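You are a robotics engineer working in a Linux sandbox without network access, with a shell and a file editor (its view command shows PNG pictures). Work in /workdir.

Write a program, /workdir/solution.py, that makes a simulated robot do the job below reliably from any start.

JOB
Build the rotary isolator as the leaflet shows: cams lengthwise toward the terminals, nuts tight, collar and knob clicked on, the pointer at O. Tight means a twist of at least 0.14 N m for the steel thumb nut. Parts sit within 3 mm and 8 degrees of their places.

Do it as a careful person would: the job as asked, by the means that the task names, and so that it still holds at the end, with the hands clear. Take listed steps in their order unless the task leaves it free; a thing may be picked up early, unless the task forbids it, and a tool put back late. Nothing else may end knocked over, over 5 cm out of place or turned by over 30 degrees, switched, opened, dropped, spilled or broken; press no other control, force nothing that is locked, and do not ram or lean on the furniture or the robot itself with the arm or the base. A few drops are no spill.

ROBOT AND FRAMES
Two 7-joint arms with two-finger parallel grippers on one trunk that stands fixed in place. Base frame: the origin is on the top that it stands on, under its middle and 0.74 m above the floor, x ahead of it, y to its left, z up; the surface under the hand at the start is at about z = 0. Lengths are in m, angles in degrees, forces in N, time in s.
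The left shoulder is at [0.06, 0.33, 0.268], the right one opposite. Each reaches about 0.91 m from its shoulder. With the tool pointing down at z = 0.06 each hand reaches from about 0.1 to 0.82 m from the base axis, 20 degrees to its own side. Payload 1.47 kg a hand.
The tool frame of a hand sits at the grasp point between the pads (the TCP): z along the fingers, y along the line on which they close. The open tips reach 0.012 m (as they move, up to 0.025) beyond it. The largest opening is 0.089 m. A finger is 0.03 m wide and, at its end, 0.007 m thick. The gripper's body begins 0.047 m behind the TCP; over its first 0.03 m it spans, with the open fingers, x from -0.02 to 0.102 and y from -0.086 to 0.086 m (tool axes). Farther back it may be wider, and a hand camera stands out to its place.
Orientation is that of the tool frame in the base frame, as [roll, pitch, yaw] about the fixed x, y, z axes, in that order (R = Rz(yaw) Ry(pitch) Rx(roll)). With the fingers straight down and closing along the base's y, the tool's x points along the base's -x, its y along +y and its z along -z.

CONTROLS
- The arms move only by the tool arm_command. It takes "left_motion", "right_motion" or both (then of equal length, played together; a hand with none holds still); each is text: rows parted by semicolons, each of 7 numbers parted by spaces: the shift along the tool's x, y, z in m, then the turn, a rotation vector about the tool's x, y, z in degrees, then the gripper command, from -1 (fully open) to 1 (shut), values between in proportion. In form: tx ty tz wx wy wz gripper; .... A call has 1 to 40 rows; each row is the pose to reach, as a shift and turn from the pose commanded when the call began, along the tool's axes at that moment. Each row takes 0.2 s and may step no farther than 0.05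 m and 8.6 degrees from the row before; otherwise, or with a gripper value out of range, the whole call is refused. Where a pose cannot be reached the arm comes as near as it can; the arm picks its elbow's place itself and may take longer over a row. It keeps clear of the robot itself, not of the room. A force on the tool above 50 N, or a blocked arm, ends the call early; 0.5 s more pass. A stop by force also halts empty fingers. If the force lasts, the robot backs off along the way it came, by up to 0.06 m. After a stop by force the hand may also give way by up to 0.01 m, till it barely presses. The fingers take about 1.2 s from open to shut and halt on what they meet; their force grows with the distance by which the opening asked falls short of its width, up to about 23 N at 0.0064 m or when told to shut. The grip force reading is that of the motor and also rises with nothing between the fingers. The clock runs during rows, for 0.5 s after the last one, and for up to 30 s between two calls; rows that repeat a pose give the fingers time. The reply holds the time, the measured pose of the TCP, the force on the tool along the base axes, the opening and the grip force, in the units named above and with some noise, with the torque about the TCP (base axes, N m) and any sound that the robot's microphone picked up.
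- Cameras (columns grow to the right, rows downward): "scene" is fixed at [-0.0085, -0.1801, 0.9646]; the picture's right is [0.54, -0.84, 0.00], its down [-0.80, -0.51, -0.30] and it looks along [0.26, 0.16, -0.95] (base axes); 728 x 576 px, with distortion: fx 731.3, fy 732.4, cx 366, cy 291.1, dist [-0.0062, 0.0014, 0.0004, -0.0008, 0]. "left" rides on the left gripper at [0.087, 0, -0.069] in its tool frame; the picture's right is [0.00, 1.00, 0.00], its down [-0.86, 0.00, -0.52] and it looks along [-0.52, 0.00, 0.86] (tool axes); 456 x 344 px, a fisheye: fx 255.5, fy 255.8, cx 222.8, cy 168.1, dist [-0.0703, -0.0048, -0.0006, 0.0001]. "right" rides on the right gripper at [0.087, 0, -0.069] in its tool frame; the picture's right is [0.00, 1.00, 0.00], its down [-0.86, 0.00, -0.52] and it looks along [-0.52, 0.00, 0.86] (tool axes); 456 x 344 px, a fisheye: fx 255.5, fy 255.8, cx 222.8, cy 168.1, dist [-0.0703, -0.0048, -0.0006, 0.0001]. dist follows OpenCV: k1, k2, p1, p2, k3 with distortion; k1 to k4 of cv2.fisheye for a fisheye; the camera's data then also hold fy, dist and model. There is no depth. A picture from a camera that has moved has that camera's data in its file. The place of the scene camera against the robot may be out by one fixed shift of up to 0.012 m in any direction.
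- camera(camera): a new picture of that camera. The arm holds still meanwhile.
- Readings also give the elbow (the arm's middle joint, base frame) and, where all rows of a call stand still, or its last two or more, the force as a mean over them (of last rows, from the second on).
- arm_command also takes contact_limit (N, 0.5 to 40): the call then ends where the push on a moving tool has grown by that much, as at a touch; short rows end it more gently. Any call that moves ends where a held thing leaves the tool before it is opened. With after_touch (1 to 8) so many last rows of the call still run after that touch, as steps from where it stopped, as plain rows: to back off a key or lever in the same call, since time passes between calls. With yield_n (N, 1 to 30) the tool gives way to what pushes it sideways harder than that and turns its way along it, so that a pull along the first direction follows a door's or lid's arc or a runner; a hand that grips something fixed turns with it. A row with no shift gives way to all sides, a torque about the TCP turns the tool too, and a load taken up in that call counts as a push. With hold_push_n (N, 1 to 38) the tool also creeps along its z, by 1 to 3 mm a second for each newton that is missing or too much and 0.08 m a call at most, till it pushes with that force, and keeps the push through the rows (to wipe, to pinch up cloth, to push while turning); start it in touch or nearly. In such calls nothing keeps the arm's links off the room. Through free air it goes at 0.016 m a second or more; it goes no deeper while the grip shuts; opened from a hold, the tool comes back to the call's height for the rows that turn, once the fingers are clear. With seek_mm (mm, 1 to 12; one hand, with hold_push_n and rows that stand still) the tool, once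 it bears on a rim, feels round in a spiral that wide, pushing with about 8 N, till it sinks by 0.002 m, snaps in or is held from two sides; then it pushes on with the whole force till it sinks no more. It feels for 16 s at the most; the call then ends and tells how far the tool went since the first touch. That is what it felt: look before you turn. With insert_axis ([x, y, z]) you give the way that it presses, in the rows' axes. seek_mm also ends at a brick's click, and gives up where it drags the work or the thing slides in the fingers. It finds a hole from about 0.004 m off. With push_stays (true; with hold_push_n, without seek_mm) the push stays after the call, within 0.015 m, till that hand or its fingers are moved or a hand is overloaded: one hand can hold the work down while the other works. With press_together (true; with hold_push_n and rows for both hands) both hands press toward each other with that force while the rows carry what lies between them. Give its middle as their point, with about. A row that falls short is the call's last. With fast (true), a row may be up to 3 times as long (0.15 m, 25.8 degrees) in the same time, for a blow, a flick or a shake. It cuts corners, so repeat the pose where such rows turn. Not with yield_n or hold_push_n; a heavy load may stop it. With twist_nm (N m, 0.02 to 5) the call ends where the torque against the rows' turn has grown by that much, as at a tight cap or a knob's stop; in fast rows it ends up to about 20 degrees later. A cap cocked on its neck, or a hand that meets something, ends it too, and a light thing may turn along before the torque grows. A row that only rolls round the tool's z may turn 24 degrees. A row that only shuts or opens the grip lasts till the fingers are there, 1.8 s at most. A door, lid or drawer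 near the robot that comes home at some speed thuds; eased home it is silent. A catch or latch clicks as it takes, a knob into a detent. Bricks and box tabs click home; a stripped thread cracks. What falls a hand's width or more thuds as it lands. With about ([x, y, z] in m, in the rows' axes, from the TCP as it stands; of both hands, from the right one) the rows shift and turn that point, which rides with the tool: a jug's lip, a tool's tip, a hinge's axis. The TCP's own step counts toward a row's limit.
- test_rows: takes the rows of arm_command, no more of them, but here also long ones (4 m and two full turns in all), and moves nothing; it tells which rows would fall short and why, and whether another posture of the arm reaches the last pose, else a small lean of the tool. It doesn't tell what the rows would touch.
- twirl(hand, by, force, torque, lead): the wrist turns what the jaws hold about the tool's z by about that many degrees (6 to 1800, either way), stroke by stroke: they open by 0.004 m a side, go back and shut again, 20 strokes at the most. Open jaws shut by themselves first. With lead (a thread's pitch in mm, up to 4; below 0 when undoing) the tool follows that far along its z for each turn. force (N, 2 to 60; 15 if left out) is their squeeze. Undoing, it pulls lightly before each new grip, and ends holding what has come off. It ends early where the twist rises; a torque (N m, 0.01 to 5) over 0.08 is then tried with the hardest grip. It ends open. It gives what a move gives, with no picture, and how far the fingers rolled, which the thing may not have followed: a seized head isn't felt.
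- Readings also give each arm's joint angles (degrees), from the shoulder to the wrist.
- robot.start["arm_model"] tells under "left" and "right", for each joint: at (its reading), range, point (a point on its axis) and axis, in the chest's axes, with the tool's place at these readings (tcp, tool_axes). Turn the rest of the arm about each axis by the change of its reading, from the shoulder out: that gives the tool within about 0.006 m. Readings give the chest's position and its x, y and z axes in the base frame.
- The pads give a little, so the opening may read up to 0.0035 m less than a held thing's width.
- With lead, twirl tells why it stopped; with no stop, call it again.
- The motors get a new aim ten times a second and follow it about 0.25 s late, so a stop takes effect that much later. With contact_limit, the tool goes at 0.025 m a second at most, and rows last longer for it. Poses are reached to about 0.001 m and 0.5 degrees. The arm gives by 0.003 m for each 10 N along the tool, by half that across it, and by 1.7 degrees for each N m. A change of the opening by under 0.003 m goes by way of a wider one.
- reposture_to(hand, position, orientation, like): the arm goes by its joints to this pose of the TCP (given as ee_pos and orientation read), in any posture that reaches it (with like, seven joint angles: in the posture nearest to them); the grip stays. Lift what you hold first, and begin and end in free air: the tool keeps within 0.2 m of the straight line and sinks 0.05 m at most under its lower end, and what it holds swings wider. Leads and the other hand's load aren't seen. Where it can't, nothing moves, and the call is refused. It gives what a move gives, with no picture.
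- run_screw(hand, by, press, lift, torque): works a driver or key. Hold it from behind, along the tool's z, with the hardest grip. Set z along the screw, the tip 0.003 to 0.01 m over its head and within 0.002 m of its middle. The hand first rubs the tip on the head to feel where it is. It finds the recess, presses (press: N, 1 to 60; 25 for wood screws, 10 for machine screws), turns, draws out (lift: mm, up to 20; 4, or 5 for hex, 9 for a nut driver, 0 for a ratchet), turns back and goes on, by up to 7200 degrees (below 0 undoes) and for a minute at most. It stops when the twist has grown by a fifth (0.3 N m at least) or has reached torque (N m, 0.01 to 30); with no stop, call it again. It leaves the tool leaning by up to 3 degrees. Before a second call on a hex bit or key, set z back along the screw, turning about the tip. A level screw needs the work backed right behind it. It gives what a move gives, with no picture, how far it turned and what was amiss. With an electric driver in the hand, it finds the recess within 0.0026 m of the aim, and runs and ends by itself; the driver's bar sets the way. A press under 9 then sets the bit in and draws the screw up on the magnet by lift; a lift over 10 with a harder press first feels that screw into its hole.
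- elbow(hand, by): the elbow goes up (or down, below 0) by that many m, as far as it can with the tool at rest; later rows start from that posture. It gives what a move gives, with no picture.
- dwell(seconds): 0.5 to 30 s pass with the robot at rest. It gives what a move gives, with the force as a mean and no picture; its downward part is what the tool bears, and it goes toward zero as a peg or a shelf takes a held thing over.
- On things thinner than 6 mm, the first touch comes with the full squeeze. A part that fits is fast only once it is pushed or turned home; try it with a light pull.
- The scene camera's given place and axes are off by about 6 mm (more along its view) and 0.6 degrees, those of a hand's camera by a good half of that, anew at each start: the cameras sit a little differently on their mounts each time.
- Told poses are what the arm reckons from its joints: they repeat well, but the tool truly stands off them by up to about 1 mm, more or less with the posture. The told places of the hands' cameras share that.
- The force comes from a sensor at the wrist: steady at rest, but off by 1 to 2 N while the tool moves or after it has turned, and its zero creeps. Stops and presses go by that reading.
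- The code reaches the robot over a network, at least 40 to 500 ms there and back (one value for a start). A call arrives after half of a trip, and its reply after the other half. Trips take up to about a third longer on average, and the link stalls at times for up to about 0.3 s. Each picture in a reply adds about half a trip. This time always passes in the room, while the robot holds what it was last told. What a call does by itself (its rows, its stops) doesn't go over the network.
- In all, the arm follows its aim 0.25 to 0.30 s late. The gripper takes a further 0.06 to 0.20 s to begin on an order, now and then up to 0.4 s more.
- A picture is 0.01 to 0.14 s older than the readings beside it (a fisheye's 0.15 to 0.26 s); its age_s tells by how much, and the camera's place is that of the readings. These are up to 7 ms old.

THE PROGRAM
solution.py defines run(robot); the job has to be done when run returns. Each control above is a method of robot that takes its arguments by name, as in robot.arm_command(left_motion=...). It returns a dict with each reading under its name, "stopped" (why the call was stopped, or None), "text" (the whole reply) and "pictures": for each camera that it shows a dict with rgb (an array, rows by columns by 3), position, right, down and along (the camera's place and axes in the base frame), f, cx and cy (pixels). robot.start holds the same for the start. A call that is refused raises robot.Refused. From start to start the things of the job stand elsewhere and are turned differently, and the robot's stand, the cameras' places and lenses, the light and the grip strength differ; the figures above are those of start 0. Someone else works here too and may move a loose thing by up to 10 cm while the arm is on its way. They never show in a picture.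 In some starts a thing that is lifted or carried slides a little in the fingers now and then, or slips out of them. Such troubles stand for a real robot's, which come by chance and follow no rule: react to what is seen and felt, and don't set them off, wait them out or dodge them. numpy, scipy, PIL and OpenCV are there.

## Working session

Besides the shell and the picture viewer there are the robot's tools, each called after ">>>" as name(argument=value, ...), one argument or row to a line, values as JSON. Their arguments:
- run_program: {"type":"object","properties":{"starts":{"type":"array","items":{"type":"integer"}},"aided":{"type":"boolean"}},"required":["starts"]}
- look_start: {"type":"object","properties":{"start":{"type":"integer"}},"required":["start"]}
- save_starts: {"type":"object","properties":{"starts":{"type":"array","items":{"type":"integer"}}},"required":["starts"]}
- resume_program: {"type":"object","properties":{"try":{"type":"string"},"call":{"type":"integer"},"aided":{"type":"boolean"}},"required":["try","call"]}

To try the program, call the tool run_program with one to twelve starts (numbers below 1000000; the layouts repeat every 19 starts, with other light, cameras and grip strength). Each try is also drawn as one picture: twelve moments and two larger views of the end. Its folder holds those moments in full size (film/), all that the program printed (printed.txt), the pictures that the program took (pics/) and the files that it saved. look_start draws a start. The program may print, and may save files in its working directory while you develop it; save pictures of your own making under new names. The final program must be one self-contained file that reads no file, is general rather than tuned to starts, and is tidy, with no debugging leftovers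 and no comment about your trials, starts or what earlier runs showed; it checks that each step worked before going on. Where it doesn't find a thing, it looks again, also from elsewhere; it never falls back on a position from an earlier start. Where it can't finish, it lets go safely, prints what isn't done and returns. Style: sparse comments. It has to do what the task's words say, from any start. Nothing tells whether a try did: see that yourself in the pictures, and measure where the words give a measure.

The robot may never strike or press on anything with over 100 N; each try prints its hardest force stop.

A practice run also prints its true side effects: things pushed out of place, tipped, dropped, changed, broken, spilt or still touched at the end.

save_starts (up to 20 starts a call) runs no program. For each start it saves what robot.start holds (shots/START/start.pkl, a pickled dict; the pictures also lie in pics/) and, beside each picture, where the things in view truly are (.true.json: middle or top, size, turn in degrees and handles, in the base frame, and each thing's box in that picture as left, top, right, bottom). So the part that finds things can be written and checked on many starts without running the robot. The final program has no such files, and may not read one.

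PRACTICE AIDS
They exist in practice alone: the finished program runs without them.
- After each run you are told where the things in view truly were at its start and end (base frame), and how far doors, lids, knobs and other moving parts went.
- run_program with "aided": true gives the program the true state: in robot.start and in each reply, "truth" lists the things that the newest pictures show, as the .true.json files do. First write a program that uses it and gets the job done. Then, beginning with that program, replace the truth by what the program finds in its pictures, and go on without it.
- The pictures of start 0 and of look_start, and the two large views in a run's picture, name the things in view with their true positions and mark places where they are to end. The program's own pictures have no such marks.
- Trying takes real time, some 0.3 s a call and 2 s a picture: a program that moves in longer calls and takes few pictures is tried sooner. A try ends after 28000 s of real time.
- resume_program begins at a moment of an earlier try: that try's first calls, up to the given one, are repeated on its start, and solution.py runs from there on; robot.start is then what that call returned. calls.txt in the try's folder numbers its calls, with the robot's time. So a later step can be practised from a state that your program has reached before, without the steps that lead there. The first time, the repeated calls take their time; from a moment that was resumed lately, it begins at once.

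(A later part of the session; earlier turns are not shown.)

```bash
cd /workdir/dev; cat f_job.py
```

```text
# ---------------------------------------------------------------- the job

class Again(Trouble):
    """The part has to be taken afresh."""


class Hold:
    """Where a part sits in the hand, and how far it has slid toward the tips since it was taken."""

    def __init__(self, arm, kind, shape, pose):
        self.arm, self.kind, self.shape = arm, kind, shape
        self.offset, self.spin = (pose[:3] - arm.at) @ arm.axes, arm.axes.T @ turn(*pose[3:])
        self.facing, self.gap = arm.heading - pose[3], arm.gap
        self.lean = np.degrees(np.arctan2(-self.spin[0, 2], -self.spin[2, 2]))
        self.slide, self.first_sight = 0.0, None

    def pose(self):
        roll, pitch, yaw = Rotation.from_matrix(self.arm.axes @ self.spin).as_euler("xyz", degrees=True)
        return np.array([*(self.arm.at + self.arm.axes @ self.offset - self.slide * UP), yaw, roll, pitch])

    def station(self, pose):
        heading = pose[3] + self.facing
        point = pose[:3] + self.slide * UP - tool_axes(heading, self.lean) @ self.offset
        return station(point, heading, lean=self.lean)

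    def memorise(self):
        """Notes how the camera sees the part while it is still where it was gripped."""
        expected = self.pose()
        pose = fit(self.shape, [self.arm.look()], expected, (1 * MM, 1 * MM, 1 * MM, 2, 2, 2), (2.5, 1.5))[0]
        self.first_sight = (pose[:3] - expected[:3]) @ self.arm.axes, pose[3:] - expected[3:]

    def watch(self, others=()):
        """Measures the slide anew, and tells whether the part still sits level and firm."""
        view, (shift, twist) = self.arm.look(), self.first_sight
        expected = self.pose() + [*(self.arm.axes @ shift), *twist]
        fits = [fit(self.shape, [view], expected - [0, 0, by * MM, 0, 0, 0], (0, 0, 2 * MM, 0, 0, 0), (2.5, 1.5), others)
                for by in (0, 2.5, 5, 7.5, 10, 12.5, -2.5)]
        pose = max(fits, key=lambda found: found[1] - 8 * abs(found[0][2] - expected[2])
                   + (0.3 * mark_strength(view, KNOB, found[0]) if self.shape is KNOB else 0))[0]
        tilted, score = fit(self.shape, [view], pose, (0.5 * MM, 0.5 * MM, 1 * MM, 2, 4, 4), (2.5, 1.5), others)
        if score > 0.4 and abs(expected[2] - pose[2]) > 1.2 * MM:
            self.slide += expected[2] - pose[2]
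        return score > 0.35 and np.abs(tilted - pose)[4:].max() < 5


class Grasp:
    def __init__(self, arm, kind, grip, flip, lean):
        self.arm, self.kind, self.grip, self.flip, self.lean = arm, kind, grip, flip, lean
        self.width = grip[3] * MM
        self.opening = self.width + 15 * MM
        self.fetch = lean > 0 or grip != kind.grips[0]

    def station(self, pose):
        heading = pose[3] + self.grip[2] + self.flip
        corner = 15 * MM * np.sin(np.radians(self.lean))
        tips = max(self.kind.tips, max(self.kind.tips - 3 * MM, 2 * MM) + corner)
        middle = placed(np.array([self.grip[0] * MM, self.grip[1] * MM, tips]), pose)
        return station(middle - finger_reach(self.width) * tool_axes(heading, self.lean)[:, 2], heading, lean=self.lean)


# Per step: the part, its seat along the studs' line and its height there, and the height where it first meets a post.
STEPS = [("spindle", 0, 8, 20), ("cam", 0, 20, 92), ("brown wafer", 0, 20, 78), ("cam", 0, 34, 92),
         ("black wafer", 0, 34, 78), ("cam", 0, 48, 92), ("grey wafer", 0, 48, 78), ("top plate", 0, 62, 78),
         ("bush", 0, 62, 92), ("nut", STUD_SPAN, 70, 78), ("nut", -STUD_SPAN, 70, 78),
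         ("collar", 0, 70, 92), ("knob", 0, 81.3, 92)]

# Offsets to try when a part lands on a rim, in mm along and across the pads.
PROBES = [(0, 0), (1.2, 0), (-1.2, 0), (0, 1.2), (0, -1.2), (1.4, 1.4), (-1.4, 1.4), (-1.4, -1.4), (1.4, -1.4),
          (2.7, 0), (-2.7, 0)]

THREAD_START, THREAD_PITCH = 75.8 * MM, 1 * MM
SNUG, TIGHT, HARDEST = 0.12, 0.15, 0.24  # N m

# Places for the left hand to look from, as (x, y, z, heading, lean); mirrored for the right.
LOOKOUTS = [(0.30, 0.38, 0.22, 0, 0), (0.22, 0.16, 0.22, 0, 0), (0.19, 0.10, 0.21, -125, 10),
            (0.42, 0.30, 0.22, -160, 10), (0.36, 0.06, 0.22, 180, 10)]
MORE_LOOKOUTS = [(0.44, 0.14, 0.20, 180, 5), (0.21, 0.0, 0.24, -90, 5), (0.40, 0.44, 0.20, -120, 5),
                 (0.24, 0.46, 0.20, -60, 5), (0.33, 0.25, 0.24, -90, 5), (0.13, 0.10, 0.20, -30, 5),
                 (0.22, 0.06, 0.22, -160, 10)]


class Job:
    def __init__(self, robot):
        self.robot = robot
        self.arms = [Arm(robot, "right"), Arm(robot, "left")]
        self.bench = Bench()
        self.wanted = [name for name, *_ in STEPS]
        self.base = {}
        self.hold = None

    def use(self, arm):
        for other in self.arms:
            if other is not arm or abs(arm.joints[2]) > 75 and not self.hold:
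                other.park()
        return arm

    def kinds(self):
        return [KINDS[name] for name in dict.fromkeys(self.wanted)]

    # ---- looking

    def view_from(self, arm, lookout):
        x, y, z, heading, lean = lookout
        stop = station((x, arm.side * y, z), arm.side * heading, lean=lean)
        if not self.use(arm).reaches([stop], FULL_GAP):
            return None
        arm.go(stop, opening=FULL_GAP, within=10 * MM)
        return arm.look()

    def scan(self, view, kinds):
        if view:
            self.bench.scan(view, view.eye - 0.06 * view.tool_axes[:, 0], 0.28, kinds)

    def find(self, kind):
        last = self.bench.last_place.get(kind, np.array([0.3, 0.0]))
        places = [(arm, lookout) for lookout in LOOKOUTS + MORE_LOOKOUTS for arm in self.arms]
        places.sort(key=lambda p: distance(last, (p[1][0], p[0].side * p[1][1])) + 0.1 * (p[0].side * last[1] < 0))
        while not self.bench.best(kind):
            if not places:
                raise Trouble("the %s was not found" % kind.name)
            self.scan(self.view_from(*places.pop(0)), self.kinds() + [kind] * (kind.name == "base"))
        return self.bench.best(kind)

    def calibrate(self, arm, rough):
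        """Finds the base as this arm reckons it, and how its camera sits, from views all round it."""
        views = []
        for heading, back in ((180, 0.025), (90, 0.05), (0, 0), (-90, 0)):
            stop = station(rough[:3] - back * unit(180), -arm.side * heading, 0.13)
            if self.use(arm).reaches([stop], FULL_GAP):
                arm.go(stop, opening=FULL_GAP)
                views.append(arm.look())
        pose, score = fit(BASE, views, rough, (0.01, 0.01, 0, 3, 0, 0), (8, 5, 3, 2, 1.5, 1.5), mount=arm.mount)
        if len(views) < 3 or score < 0.5:
            raise Trouble("the base was not seen clearly")
        return max((pose, pose + [0, 0, 0, 180, 0, 0]), key=lambda p: self.lettering(views, p))

    @staticmethod
    def lettering(views, pose):
        """How much print shows where the base has its FRONT label."""
        line = placed(np.c_[np.linspace(-10, 10, 41), np.full(41, -35.5), np.full(41, 3.5)] * MM, pose)
        return np.mean([np.abs(np.diff(np.log(view.sample(view.project(line))[:, 1].clip(0) + 8))).mean()
                        for view in views if view.shows(line).all() and not BASE.hides(line, pose, view.eye).any()]
                       or [0])

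    def survey(self):
        for arm in self.arms:
            arm.park()
        for arm in self.arms[::-1]:
            views = [view for view in [self.view_from(arm, lookout) for lookout in LOOKOUTS] if view]
            if not self.base:
                self.scan(views[-1], [KINDS["base"]])
                rough = self.find(KINDS["base"]).pose
            rough = self.base[arm] = self.calibrate(arm, rough)
            self.bench.loose = [thing for thing in self.bench.loose if thing.kind.name != "base"]
            self.bench.fixed = [(BASE, rough)]
            for view in views:
                view.remount(arm.mount)
                self.scan(view, self.kinds())

    # ---- picking up and putting down

    def plan(self, thing, refused):
        obstacles = self.bench.obstacles(but=thing)
        obstacles = obstacles[np.linalg.norm(obstacles[:, :2] - thing.pose[:2], axis=1) < 0.17]
        step = 90 if thing.kind.name == "spindle" else 180 if thing.shape.period or thing.shape.marks else 15
        options = []
        for arm, grip, flip, lean in product(self.arms, thing.kind.grips, range(0, 360, step), (0, 6, 12, 18)):
            grasp = Grasp(arm, thing.kind, grip, flip, lean)
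            stop = grasp.station(thing.pose)
            stretch = distance(stop[:3] + 0.3 * np.sin(np.radians(lean)) * unit(stop[3]), arm.shoulder)
            across = -arm.side * stop[1]
            if stretch < 0.17 or across > 0.15 or abs(arm.wrist(stop)) > WRIST_RANGE:
                continue
            if grasp.fetch and thing.kind.name == "spindle":
                continue
            spare = room(stop, grasp.opening, obstacles)
            cost = (5 * grasp.fetch + 0.1 * lean + 10 * max(0, across + 0.03) + abs(arm.wrist(stop)) / 200
                    + 60 * max(0, 0.21 - stretch) + 300 * max(0, 0.012 - spare) + 10 * (spare < 2 * MM)
                    + 0.3 * arm.parked + 8 * sum(a is arm and np.allclose(s, stop, atol=0.01) for a, s in refused))
            options.append((cost, grasp, stop))
        for _, grasp, stop in sorted(options, key=lambda option: option[0])[:60]:
            nearer = stop - [*(6 * MM * unit(grasp.arm.outward(stop))), 0, 0]
            if self.use(grasp.arm).reaches([raised(stop, TRAVEL_Z), stop, nearer], grasp.opening):
                return grasp
        raise Trouble("the %s is out of reach" % thing.kind.name)

    def confirm(self, thing, view):
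        """Finds a thing again from above, as it may have been moved; None unless it lies as it did."""
        self.bench.loose.remove(thing)
        self.bench.scan(view, thing.pose, 0.17, self.kinds())
        if not any(thing.overlaps(other) for other in self.bench.loose):
            pose, score = fit(thing.shape, [view], thing.pose, FLAT)
            if score > 0.6:
                self.bench.loose.append(Thing(thing.kind, pose, thing.quality))
        period = 360 if thing.shape.marks else thing.shape.period
        for new in self.bench.loose:
            turned = wrap(new.pose[3] - thing.pose[3], period) if period else 0
            if new.kind is thing.kind and distance(new.pose, thing.pose) < 15 * MM and abs(turned) < 12:
                new.pose[3] = thing.pose[3] + turned
                return new
        return None

    def grab(self, thing, grasp):
        """One attempt to take a part from where it lies; tells whether the hand has it."""
        arm = grasp.arm
        arm.go(raised(grasp.station(thing.pose), TRAVEL_Z), opening=FULL_GAP)
        above = arm.look()
        thing = self.confirm(thing, above)
        if thing is None or not arm.reaches([grasp.station(thing.pose)], grasp.opening):
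            return False
        arm.go(raised(grasp.station(thing.pose), thing.shape.height + 0.034), opening=max(grasp.opening, 0.06))
        close = arm.look()
        pose, score = fit(thing.shape, [close], thing.pose, FLAT)
        if score < 0.4 or distance(pose, thing.pose) > 4 * MM:
            self.bench.loose.remove(thing)
            return False
        pose = fit(thing.shape, [above, close], pose, (2 * MM, 2 * MM, 0.5 * MM, 3, 0, 0), (2, 1.5))[0]
        pose[2] = 0
        stop = grasp.station(pose)
        arm.go(raised(stop, thing.shape.height + 0.029), opening=grasp.opening)
        if arm.feel(stop, 5, 4 * MM) or np.linalg.norm(arm.at - stop[:3]) > 2.5 * MM:
            return False
        arm.grip(0)
        if abs(arm.gap - grasp.width) > (5 if grasp.fetch else 2.5) * MM:
            arm.grip(grasp.opening)
            return False
        self.take(grasp, thing, pose)
        return True

    def take(self, grasp, thing, pose):
        """Notes a gripped part, which the jaws have centred and squared."""
        arm, shape = grasp.arm, thing.shape
        self.bench.loose.remove(thing)
        if shape is SPINDLE_IN_STAND:
            self.bench.fixed.append((STAND, pose.copy()))
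            shape, pose[2] = SPINDLE, SPINDLE_FOOT
        pose[:3] += arm.axes[:, 1] * ((arm.at - grasp.station(pose)[:3]) @ arm.axes[:, 1])
        if shape is not CAM:
            pose[3] = arm.heading - grasp.grip[2] - grasp.flip
        self.hold = Hold(arm, thing.kind, shape, pose)
        self.hold.memorise()

    def check_grip(self):
        if self.hold.arm.gap < self.hold.gap - 4 * MM:
            self.lose(self.hold)

    def lose(self, hold):
        arm = hold.arm
        self.bench.last_place[hold.kind] = hold.pose()
        self.hold = None
        arm.grip(hold.gap + 7 * MM)
        arm.rise()
        arm.go(raised(arm.here, 0.19), opening=FULL_GAP, within=10 * MM)
        self.scan(arm.look(), self.kinds())
        raise Again("the %s slipped out of the fingers" % hold.kind.name)

    def carry(self, *path, within=3 * MM):
        try:
            self.hold.arm.go(*path, within=within)
        except Halted:
            self.hold.arm.grip(0)
            self.check_grip()
            raise
        self.check_grip()

    def travel_z(self):
        return max(TRAVEL_Z, 0.112 + self.hold.offset[2] + self.hold.slide)

    def release(self, arm, slack):
        arm.grip(arm.gap + slack)
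        self.hold = None
        arm.rise(max(TRAVEL_Z, arm.at[2] + 0.03))

    def put_down(self):
        """Sets the part in the hand on bare mat where it is easy to take again."""
        hold, arm = self.hold, self.hold.arm
        obstacles = self.bench.obstacles()
        spots = np.array([(x, arm.side * y, 0) for x in np.arange(0.14, 0.45, 0.015) for y in np.arange(-0.05, 0.45, 0.015)])
        spots = spots[[distance(s, arm.shoulder) > 0.245 and np.hypot(*s[:2]) > 0.17 for s in spots]]
        free = cKDTree(obstacles[:, :2]).query(spots[:, :2])[0] - hold.shape.radius
        merit = np.minimum(free, 0.045) - 0.03 * np.linalg.norm(spots[:, :2] - arm.at[:2], axis=1)
        for spot, twist in product(spots[np.argsort(-merit)[:12]], (0, 45, -45, 90, -90)):
            stop = hold.station(np.array([*spot, arm.outward(spot) + twist - hold.facing]))
            path = [raised(stop, self.travel_z()), raised(stop, stop[2] + 0.025)]
            if room(stop, hold.gap + 8 * MM, obstacles) < 6 * MM or not arm.reaches(path + [stop], hold.gap):
                continue
            self.carry(*path, within=8 * MM)
            arm.feel(raised(stop, stop[2] - 2 * MM), 3, 2 * MM)
            self.check_grip()
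            pose = hold.pose() * [1, 1, 0, 1, 0, 0]
            self.bench.loose.append(Thing(hold.kind, pose, 2.5))
            self.bench.last_place[hold.kind] = pose
            return self.release(arm, 14 * MM)
        raise Trouble("there is no room to put the %s down" % hold.kind.name)

    def put_back_spindle(self):
        hold = self.hold
        stand = next(pose for shape, pose in self.bench.fixed if shape is STAND)
        seat = stand + [0, 0, SPINDLE_FOOT, 90 * round(wrap(hold.pose()[3] - stand[3]) / 90), 0, 0]
        stop = hold.station(seat)
        self.carry(raised(stop, self.travel_z()), raised(stop, stop[2] + STAND.height), within=0.7 * MM)
        self.work_down(seat)
        self.bench.fixed = [entry for entry in self.bench.fixed if entry[0] is not STAND]
        self.bench.loose.append(Thing(hold.kind, stand, 2.5))
        self.release(hold.arm, 8 * MM)

    def let_go(self):
        """Puts away whatever is in the hand."""
        if self.hold:
            self.carry(raised(self.hold.arm.here, self.travel_z()))
            self.put_back_spindle() if self.hold.shape is SPINDLE else self.put_down()

    def pick(self, kind):
        refused = []
        for _ in range(12):
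            thing = self.find(kind)
            grasp = self.plan(thing, refused)
            attempt = (grasp.arm, grasp.station(thing.pose))
            try:
                held = self.grab(thing, grasp)
            except Halted:
                held = False
            if not held:
                refused.append(attempt)
                grasp.arm.rise()
            elif grasp.fetch:
                self.let_go()
            else:
                return self.carry(raised(grasp.arm.here, self.travel_z()))
        raise Trouble("the %s could not be picked up" % kind.name)

    # ---- fitting

    def seat_for(self, across, height):
        """The part's pose on the base, the way round that suits the wrist."""
        hold, base = self.hold, self.base[self.hold.arm]
        point = placed(np.array([across, 0, height]) * MM, base)
        if hold.shape.marks:
            yaws = [base[3]]
        elif hold.shape is SPINDLE:
            yaws = [base[3] + by - hold.facing for by in (90, 270)]
        elif hold.shape.period:
            yaws = [base[3], base[3] + 180]
        else:
            yaws = [base[3] + by - hold.facing for by in (0, 180)]
        yaw = min(yaws, key=lambda y: abs(hold.arm.wrist(hold.station(np.array([*point, y])))))
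        return np.array([*point, yaw, 0, 0])

    def work_down(self, seat, slack=2.5 * MM, force=8):
        """Lowers the part to a pose; where it lands on a rim, it is lifted and tried a little to one side."""
        hold, arm = self.hold, self.hold.arm
        centre, probe, level, probes = seat, seat, np.inf, []
        arm.snapped = False
        arm.feel(hold.station(seat), min(force, 6), 2 * MM)
        while True:
            self.check_grip()
            if arm.snapped or hold.pose()[2] < seat[2] + slack:
                return
            if arm.at[2] < level - 2 * MM:
                centre, level, probes = probe, arm.at[2], list(PROBES)
                hold.watch(self.bench.fixed)
                continue
            if not probes:
                raise Again("the %s did not go on" % hold.kind.name)
            probe = centre + [*(turn(arm.heading) @ [*probes.pop(0), 0] * MM), 0, 0, 0]
            arm.play([raised(stop, arm.at[2] + 2.5 * MM) for stop in (arm.here, hold.station(probe))])
            arm.feel(hold.station(probe), force, 1 * MM)

    def click(self, seat):
        arm = self.hold.arm
        self.work_down(seat, force=12)
        for force in (6, 14, 20):
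            arm.feel(raised(arm.here, arm.at[2] - 15 * MM), force, 1 * MM)
            if arm.snapped:
                return
        raise Again("the %s did not click on" % self.hold.kind.name)

    def screw(self, seat):
        """Starts a nut on its stud and runs it down till it is tight."""
        hold, arm = self.hold, self.hold.arm
        self.work_down(seat + [0, 0, THREAD_START - 1.5 * MM - seat[2], 0, 0, 0], slack=2.7 * MM, force=4)
        self.hold = None
        axis, height = arm.aim.copy(), THREAD_START

        def regrip(wind):
            axis[:] = *seat[:2], max(height, seat[2]) + 3.5 * MM + finger_reach(hold.gap)
            arm.grip(hold.gap + 7 * MM)
            arm.roll(wind, axis)
            arm.grip(0)

        for _ in range(15):
            rolled, snug = arm.roll(-120, axis - THREAD_PITCH * 2 / 3 * UP, twist_nm=SNUG)
            height -= THREAD_PITCH * rolled / 360
            if snug and height < seat[2] + 1.5 * MM:
                for _ in range(3):
                    regrip(40)
                    arm.roll(-30, axis, step=4, twist_nm=HARDEST)
                regrip(40)
                if arm.meets_twist(TIGHT):
                    return
            regrip(120)
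            if arm.gap < hold.gap - 4 * MM:
                self.lose(hold)
        arm.grip(hold.gap + 7 * MM)
        raise Trouble("a nut did not come tight")

    def insert(self, seat, entry):
        hold, arm = self.hold, self.hold.arm
        self.carry(raised(hold.station(seat), self.travel_z()))
        if not hold.watch():
            raise Again("the %s turned in the fingers" % hold.kind.name)
        stop = hold.station(seat)
        self.carry(raised(stop, stop[2] + entry - seat[2] + 5 * MM), within=0.7 * MM)
        if hold.shape is NUT:
            self.screw(seat)
        elif hold.shape.marks:
            self.click(seat)
        else:
            # Any lower, and the fingers' links would come down on the studs.
            short = 0.031 + finger_reach(hold.gap) - stop[2] if hold.shape is CAM else 0
            self.work_down(seat + [0, 0, max(0.5 * MM, short), 0, 0, 0])
        self.release(arm, 6 * MM)

    def is_seated(self, arm, shape, seat):
        for twist in (0, 60, -60):
            if twist:
                stop = station(seat, arm.outward(seat) + twist, TRAVEL_Z + 0.015)
                arm.go(stop, opening=FULL_GAP)
            pose, score = fit(shape, [arm.look()], seat, (1 * MM, 1 * MM, 3 * MM, 3, 0, 0), others=self.bench.fixed)
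            if score > (0.42 if shape is KNOB else 0.5) and np.linalg.norm(pose[:3] - seat[:3]) < 3 * MM:
                return True
        return False

    def fit_part(self, name, across, height, entry):
        for _ in range(8):
            try:
                self.let_go()
                self.pick(KINDS[name])
                arm, shape, seat = self.hold.arm, self.hold.shape, self.seat_for(across, height)
                self.insert(seat, entry * MM)
            except (Again, Halted) as setback:
                print("Trying again: %s." % setback)
                continue
            if not self.is_seated(arm, shape, seat):
                raise Trouble("the %s is not seen in its place" % name)
            self.bench.fixed.append((shape, seat))
            return
        raise Trouble("the %s could not be fitted" % name)

    def build(self):
        self.survey()
        for step in STEPS[-len(self.wanted):]:
            self.fit_part(*step)
            self.wanted.pop(0)

    def clear_hands(self):
        for action in (self.let_go, *(arm.rise for arm in self.arms), *(arm.park for arm in self.arms)):
            try:
                action()
            except (Trouble, self.robot.Refused) as trouble:
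                print("While clearing the hands: %s." % trouble)


def run(robot):
    job = Job(robot)
    try:
        job.build()
        print("The isolator is built.")
    except (Trouble, robot.Refused) as trouble:
        print("Stopped: %s. Not done: %s." % (trouble, ", ".join(job.wanted)))
    job.clear_hands()
```

```bash
cd /workdir/dev; cat z_debug.py h1.py mk.sh util.py t16.py ed.py mkresume.py
```

```text
# ======== development instrumentation
import pickle as _pk, traceback as _tb, sys as _sys, time as _time
np.set_printoptions(suppress=True, precision=1, linewidth=200)
LOG, SNAPS, OUT = [], [], []
ST = dict(n=0, t=0.0, truth=None, job=None, tag='', n0=0)
_print = print
def P(*a): OUT.append(' '.join(map(str, ('[%d %.0f]' % (ST['n'] + ST['n0'], ST['t']), *a))))
def print(*a): P('PRINT', *a); _print(*a)
class Spy:
    def __init__(self, robot): self._r = robot; self.start = robot.start; self.Refused = robot.Refused
    def __getattr__(self, name):
        def f(**k):
            try: r = getattr(self._r, name)(**k)
            except self._r.Refused as e:
                P('REFUSED', name, str(e)[:200]); raise
            finally: ST['n'] += 1
            ST['t'] = r.get('time_s', ST['t'])
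            if r.get('truth'): ST['truth'] = r['truth']
            if name != 'test_rows':
                extra = [l for l in r['text'].split('\n') if l.strip() and not any(l.startswith(p) for p in ('time_s', 'left_', 'right_', 'chest', 'stopped')) and 'joints allow' not in l]
                opts = {a: round(float(b), 3) for a, b in k.items() if a in ('contact_limit', 'by', 'torque', 'twist_nm')}
                if name != 'camera' and (extra or r.get('stopped') or name == 'twirl' or 'twist_nm' in k):
                    h = k.get('hand') or ('left' if 'left_motion' in k else 'right')
                    hold = ST['job'].hold if ST['job'] else None
                    if 'left the tool' in (r.get('stopped') or ''): ST['drop'] = ST['n']
                    P(name[:5], opts, 'at', np.array(r[h + '_ee_pos']) * 1000, ('part z %.1f' % (1000 * (r[h + '_ee_pos'][2] - hold.offset[2] - hold.slide)) if hold else ''), 'F', r[h + '_ft_force'], 'gap', r[h + '_finger_gap'], 'J7', r[h + '_joint angles'][6], 'Tz', r[h + '_torque'][2], '|', (r.get('stopped') or '-').replace('the force on the tool changed by as much as was asked', 'TOUCH').replace('the commanded pose now lies on the row\'s line, as far along as the tool got', 'line').replace('the twist at the wrist rose to the torque asked for', 'TORQUE'), '|', ' / '.join(extra)[:300])
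            return r
        return f
_look0 = Arm.look
def _look(self):
    v = _look0(self)
    j = ST['job']; h = j.hold
    LOG.append(dict(tag=_sys._getframe(1).f_code.co_name, step=len(STEPS) - len(j.wanted), arm=self.name, pic=v.lens, at=self.at, axes=self.axes, gap=self.gap, mount=self.mount.copy(), truth=ST['truth'], t=ST['t'], n=ST['n'] + ST['n0'],
                    hold=h.pose() if h else None, v=2, base=j.base.get(self)))
    if ST['n'] - ST.get('drop', -99) < 8: P('AFTER DROP', _true(j.wanted[0], np.r_[self.at[:2], 0]))
    return v
Arm.look = _look
def _true(name, pose):
    T = [t for t in ST['truth'] or [] if name.split()[0] in t['name'] and name.split()[-1] in t['name']]
    if not T: return ''
    t = min(T, key=lambda t: np.linalg.norm(np.subtract(t['centre'], pose[:3])))
    return 'truth %s z%s yaw %s tilt %s' % (np.array(t['centre'][:2]) * 1000, t.get('foot_top_z'), t.get('yaw'), t.get('tilt'))
def _wrap(cls, name, after=None, before=None):
    f = getattr(cls, name)
    def g(self, *a, **k):
        if before: before(self, *a, **k)
        r = f(self, *a, **k)
        if after: after(self, r, *a, **k)
        return r
    setattr(cls, name, g)
def _pp(p): return '%s %s' % (np.array(p[:3]) * 1000, np.array(p[3:]).round(1))
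def _shape_name(shape): return next(n for n, v in globals().items() if v is shape)
def _snap(s, *a):
    b = s.bench
    SNAPS.append(_pk.dumps(dict(n=ST['n'] + ST['n0'], wanted=list(s.wanted), base={a.name: p for a, p in s.base.items()},
        arms={a.name: {k: v for k, v in vars(a).items() if k != 'robot' and k != 'reply'} for a in s.arms}, replies={a.name: {k: v for k, v in a.reply.items() if k not in ('pictures', 'truth')} for a in s.arms},
        loose=[(t.kind.name, t.pose, t.quality) for t in b.loose], fixed=[(_shape_name(sh), p) for sh, p in b.fixed],
        last={k.name: p for k, p in b.last_place.items()}, bare=np.packbits(b.bare))))
    P('======== step', len(STEPS) - len(s.wanted), a[0])
_wrap(Job, 'fit_part', None, _snap)
_wrap(Job, 'calibrate', lambda s, r, arm, rough: P('base', arm.name, _pp(r), 'mount', arm.mount * 1000))
_wrap(Job, 'survey', lambda s, r: P('loose', '; '.join('%s %.0f,%.0f,%.0f q%.2f' % (t.kind.name, *(t.pose[:2] * 1000), t.pose[3], t.quality) for t in s.bench.loose)))
_wrap(Job, 'plan', lambda s, g, t, ref: P('plan', t.kind.name, g.arm.name, g.grip, 'lean', g.lean, _pp(g.station(t.pose)), 'room %.0f' % (1000 * room(g.station(t.pose), g.opening, s.bench.obstacles(but=t))), 'FETCH' * g.fetch))
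_wrap(Job, 'grab', lambda s, g, t, gr: g or P('GRAB FAILED', t.kind.name, 'z %.0f' % (1000 * gr.arm.at[2]), _pp(t.pose), _true(t.kind.name, t.pose)))
_wrap(Job, 'take', lambda s, r, g, t, p: P('take', t.kind.name, _pp(p), 'gap', g.arm.gap, 'offset', s.hold.offset * 1000, _true(t.kind.name, p)))
_wrap(Job, 'view_from', None, lambda s, arm, l: len(s.base) > 1 and P('SEARCH', arm.name, l))
_wrap(Job, 'release', None, lambda s, arm, *a: s.hold and P('release', s.hold.kind.name, _pp(s.hold.pose()), 'F', arm.force))
_wrap(Hold, 'watch', lambda s, r, *a: P('watch', r, 'slide %.1f' % (1000 * s.slide), 'z %.1f' % (1000 * s.pose()[2]), _true(s.kind.name, s.pose())))
_wrap(Halted, '__init__', None, lambda s, *a: P('HALTED', a))
_fit = fit
def fit(shape, views, pose, *a, **k):
    r = _fit(shape, views, pose, *a, **k)
    who = _sys._getframe(1).f_code.co_name
    if who in ('is_seated', 'calibrate', 'confirm', 'memorise') or who == 'watch' and a[0][0]:
        j = ST['job']
        P('fit', who, 'd', _pp(r[0] - pose), 'score %.2f' % r[1], ('expected ' + _pp(pose) + _true(j.wanted[0], pose)) if who != 'calibrate' else '')
    return r
_init = Job.__init__
def _job_init(self, robot): ST['job'] = self; self.hold = None; _init(self, robot)
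Job.__init__ = _job_init
_run = run
def run(robot):
    t0 = _time.time()
    try: _run(Spy(robot))
    except Exception: print(_tb.format_exc())
    finally:
        P('end; real %.0f s, %d pictures' % (_time.time() - t0, len(LOG)))
        _pk.dump(LOG, open('log.pkl', 'wb')); _pk.dump(SNAPS, open('snaps.pkl', 'wb')); open('out.txt', 'w').write('\n'.join(OUT) + '\n')

# ---- harness: tip parts over and photograph them
def truth_of(job, name, near):
    T = [t for t in ST['truth'] or [] if name.split()[0] in t['name'] and name.split()[-1] in t['name']]
    return min(T, key=lambda t: np.linalg.norm(np.subtract(t['centre'][:2], near[:2]))) if T else None
def photos(job, arm, name, near, tag):
    arm.go(station(near, arm.outward(near), 0.16), opening=FULL_GAP, within=0.01)
    arm.look(); LOG[-1].update(tag=tag, name=name)
    t = truth_of(job, name, near)
    if not t: return None
    c = np.array(t['centre'])
    for tw in (-70, 70, 0):
        arm.go(station(c, arm.outward(c) + tw, 0.075 if distance(c, job.base[arm]) > 0.13 else 0.14), within=0.01)
        arm.look(); LOG[-1].update(tag=tag, name=name)
    t = truth_of(job, name, c); print(tag, t)
    return t
def free_spot(job, arm):
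    ob = job.bench.obstacles(); best = None
    for x, y in product(np.arange(0.2, 0.52, 0.02), np.arange(-0.1, 0.45, 0.02)):
        s = np.array([x, arm.side * y, 0.03]); r = distance(s, arm.shoulder)
        if not 0.36 < r < 0.55: continue
        u = unit(arm.outward(s))
        line = np.array([s - k * u for k in np.arange(-0.04, 0.12, 0.02)])
        m = cKDTree(ob[:, :2]).query(line[:, :2])[0].min()
        if best is None or m > best[0]: best = (m, s)
    P('free', best)
    return best[1]
def lay(job, arm, lean, gap):
    s = free_spot(job, arm); h = arm.outward(s)
    arm.go(raised(arm.here, 0.16), station(s, h, 0.16), station(s, h, 0.14, lean), station(s, h, 0.08, lean), within=0.01)
    arm.feel(station(s, h, 0.0, lean), 3)
    print('contact lean', lean, 'tcp z %.1f' % (1000 * arm.at[2]), 'J', arm.joints, 'gap', arm.gap, 'r %.2f' % distance(s, arm.shoulder))
    arm.grip(gap + 0.016); job.hold = None
    back = arm.here; back[:3] -= 0.03 * arm.axes[:, 2]
    arm.go(back, raised(back, 0.15), within=0.01)
    return s + 0.02 * unit(h), h
def build(job):
    job.survey()
    k = int(round(job.base[job.arms[0]][1] * 1000 + 80) // 50)
    names = [['nut', 'knob', 'cam'], ['bush', 'collar', 'spindle'], ['brown wafer', 'nut', 'cam', 'bush'], ['knob', 'collar', 'grey wafer', 'spindle'], ['black wafer', 'bush', 'nut']][k]
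    for name in names:
        try:
            job.pick(KINDS[name]); arm = job.hold.arm; gap = job.hold.gap
            near, h = lay(job, arm, -80, gap)
            t = photos(job, arm, name, near, 'side')
            if t and 45 < t['tilt'] < 110 and name != 'spindle':
                c = np.array(t['centre']); tips = max(0.007, c[2] - 0.006)
                stop = station(np.array([*c[:2], tips]) - finger_reach(gap) * tool_axes(h, 18)[:, 2], h, lean=18)
                arm.go(raised(stop, 0.14), raised(stop, stop[2] + 2 * c[2]), opening=gap + 0.02)
                arm.feel(stop, 4); arm.grip(0); print('regrip', arm.gap)
                near, h = lay(job, arm, -72, gap)
                t = photos(job, arm, name, near, 'over')
            if t: job.bench.fixed.append((KINDS[name].shape if name != 'spindle' else WAFER, np.array([*t['centre'][:2], 0, t['yaw'], 0, 0])))
            arm.rise()
        except Trouble as e:
            print('trouble', name, e); job.hold = None
            for arm in job.arms: arm.rise()
Job.build = build
#!/bin/bash
cd /workdir/dev
cat a_head.py b_shapes.py c_view.py d_parts.py d_find.py e_arm.py f_job.py > ../solution.py
[ "$1" = final ] || cat z_debug.py $1 >> ../solution.py
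python3 -c "exec(open('../solution.py').read())" && wc -l ../solution.py
import pickle, numpy as np, cv2, os
D=os.path.dirname(os.path.abspath(__file__))
def src(*names): return ''.join(open(f'{D}/{n}.py').read() for n in names)
def overlay(g, view, shape, pose, others=(), z=5, half=None, flip=True):
    P=g['placed'](shape.points,np.array(pose,float)); uv=view.project(P); seen=view.visible(shape,np.array(pose,float),shape.points,others)
    c=(uv.min(0)+uv.max(0))/2; half=half or int((uv.max(0)-uv.min(0)).max()/2+8)
    S=400; z=S/(2*half)
    M=np.array([[z,0,S/2-z*c[0]],[0,z,S/2-z*c[1]]])
    if flip: M=np.array([[-z,0,S/2+z*c[0]],[0,-z,S/2+z*c[1]]])
    im=cv2.warpAffine(np.ascontiguousarray(view.lens['rgb'][...,::-1]),M,(S,S),flags=cv2.INTER_CUBIC)
    for p in uv[seen]: cv2.circle(im,tuple(np.int32(16*(M@[*p,1]))),14,(255,255,0),-1,cv2.LINE_AA,4)
    return im
def sheet(ims,n=5,name='a',S=400):
    ims=[cv2.resize(i,(S,S),interpolation=cv2.INTER_AREA) for i in ims]
    while len(ims)%n: ims.append(np.zeros_like(ims[0]))
    cv2.imwrite(f'{D}/../v/{name}.png',np.vstack([np.hstack(ims[i:i+n]) for i in range(0,len(ims),n)]))
def load(run): return pickle.load(open(f'{D}/../runs/{run}/log.pkl','rb'))
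def mkview(g,l,mount=None):
    m=l['mount'] if mount is None else mount
    if not l.get('v'):
        R=g['Rotation']; c=g['camera_on_tool'](l['pic'],l['at'],l['axes']); A=R.from_rotvec(c[3:])
        m=np.r_[c[:3]+A.apply(m[:3]),(A*R.from_rotvec(m[3:])).as_rotvec()]
    return g['View'](l['pic'],l['at'],l['axes'],l['gap'],m)
def raw(l): return np.ascontiguousarray(l['pic']['rgb'][::-1,::-1,::-1])
from util import *
g={}; exec(src('a_head','b_shapes','c_view','d_parts','d_find'),g)
def crop(l,c,r,S=450):
    v=mkview(g,l); uv=v.project(np.array([c]))[0]
    half=max(8,int(r*255/np.linalg.norm(v.eye-c))); z=S/2/half
    M=np.array([[-z,0,S/2+z*uv[0]],[0,-z,S/2+z*uv[1]]])
    return cv2.warpAffine(np.ascontiguousarray(l['pic']['rgb'][...,::-1]),M,(S,S),flags=cv2.INTER_CUBIC)
if __name__=='__main__':
    ims=[]
    L=load('019_start0')
    def tr(l,name):
        T=[t for t in l['truth'] if name in t['name']]
        return min(T,key=lambda t:np.linalg.norm(np.subtract(t['centre'],l['at'])))
    for step,name,r in ((0,'spindle',.06),(2,'brown',.06),(1,'cam',.025),(8,'bush',.025),(9,'nut',.025)):
        ls=[l for l in L if l['step']==step and l['tag'] in('grab','watch')]
        for l in ls[-2:]:
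            ims.append(crop(l,np.array(tr(l,name)['centre']),r))
    L=load('018_start1')
    for l in L:
        T=[t for t in l['truth'] or [] if 'nut' in t['name'] and t.get('tilt',0)>45]
        if T and len(ims)<16 and np.linalg.norm(mkview(g,l).eye-T[0]['centre'])<.32:
            ims.append(crop(l,np.array(T[0]['centre']),.025)); last=T[0]
    print(last)
    sheet(ims,4,S=450)
def sub(f, a, b):
    s = open(f).read(); assert s.count(a) == 1, (f, a, s.count(a)); open(f, 'w').write(s.replace(a, b))
def between(f, a, b, new):
    s = open(f).read(); assert s.count(a) == 1, (f, a, s.count(a)); i = s.index(a); j = s.index(b, i); open(f, 'w').write(s[:i] + new + s[j:])
"""usage: mkresume.py RUN STEP [extra.py] -> solution.py that resumes RUN at STEP; prints the call number"""
import sys, pickle, base64, zlib, subprocess
run, step = sys.argv[1], int(sys.argv[2])
raw = [s for s in pickle.load(open(f'/workdir/runs/{run}/snaps.pkl', 'rb')) if 13 - len(pickle.loads(s)['wanted']) == step][0]
open('/workdir/dev/_resume.py', 'w').write('''
import base64 as _b, zlib as _z
_S = _pk.loads(_z.decompress(_b.b64decode(%r)))
ST['n0'] = _S['n']
def _ai(self, robot, name): vars(self).update(_S['arms'][name]); self.robot = robot; self.reply = _S['replies'][name]
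Arm.__init__ = _ai
def _survey(s):
    b = s.bench; s.wanted = _S['wanted']; s.base = {a: _S['base'][a.name] for a in s.arms}
    b.loose = [Thing(KINDS[k], p, q) for k, p, q in _S['loose']]; b.fixed = [(globals()[n], p) for n, p in _S['fixed']]
    b.last_place = {KINDS[k]: p for k, p in _S['last'].items()}; b.bare = np.unpackbits(_S['bare'])[:b.bare.size].reshape(b.bare.shape) > 0
Job.survey = _survey
''' % base64.b64encode(zlib.compress(raw)) + (open(sys.argv[3]).read() if len(sys.argv) > 3 else ''))
subprocess.run(['/workdir/dev/mk.sh', '_resume.py']); print('call', pickle.loads(raw)['n'])
```

```bash
cd /workdir/dev; ./mk.sh
```

```text
1252 ../solution.py
```

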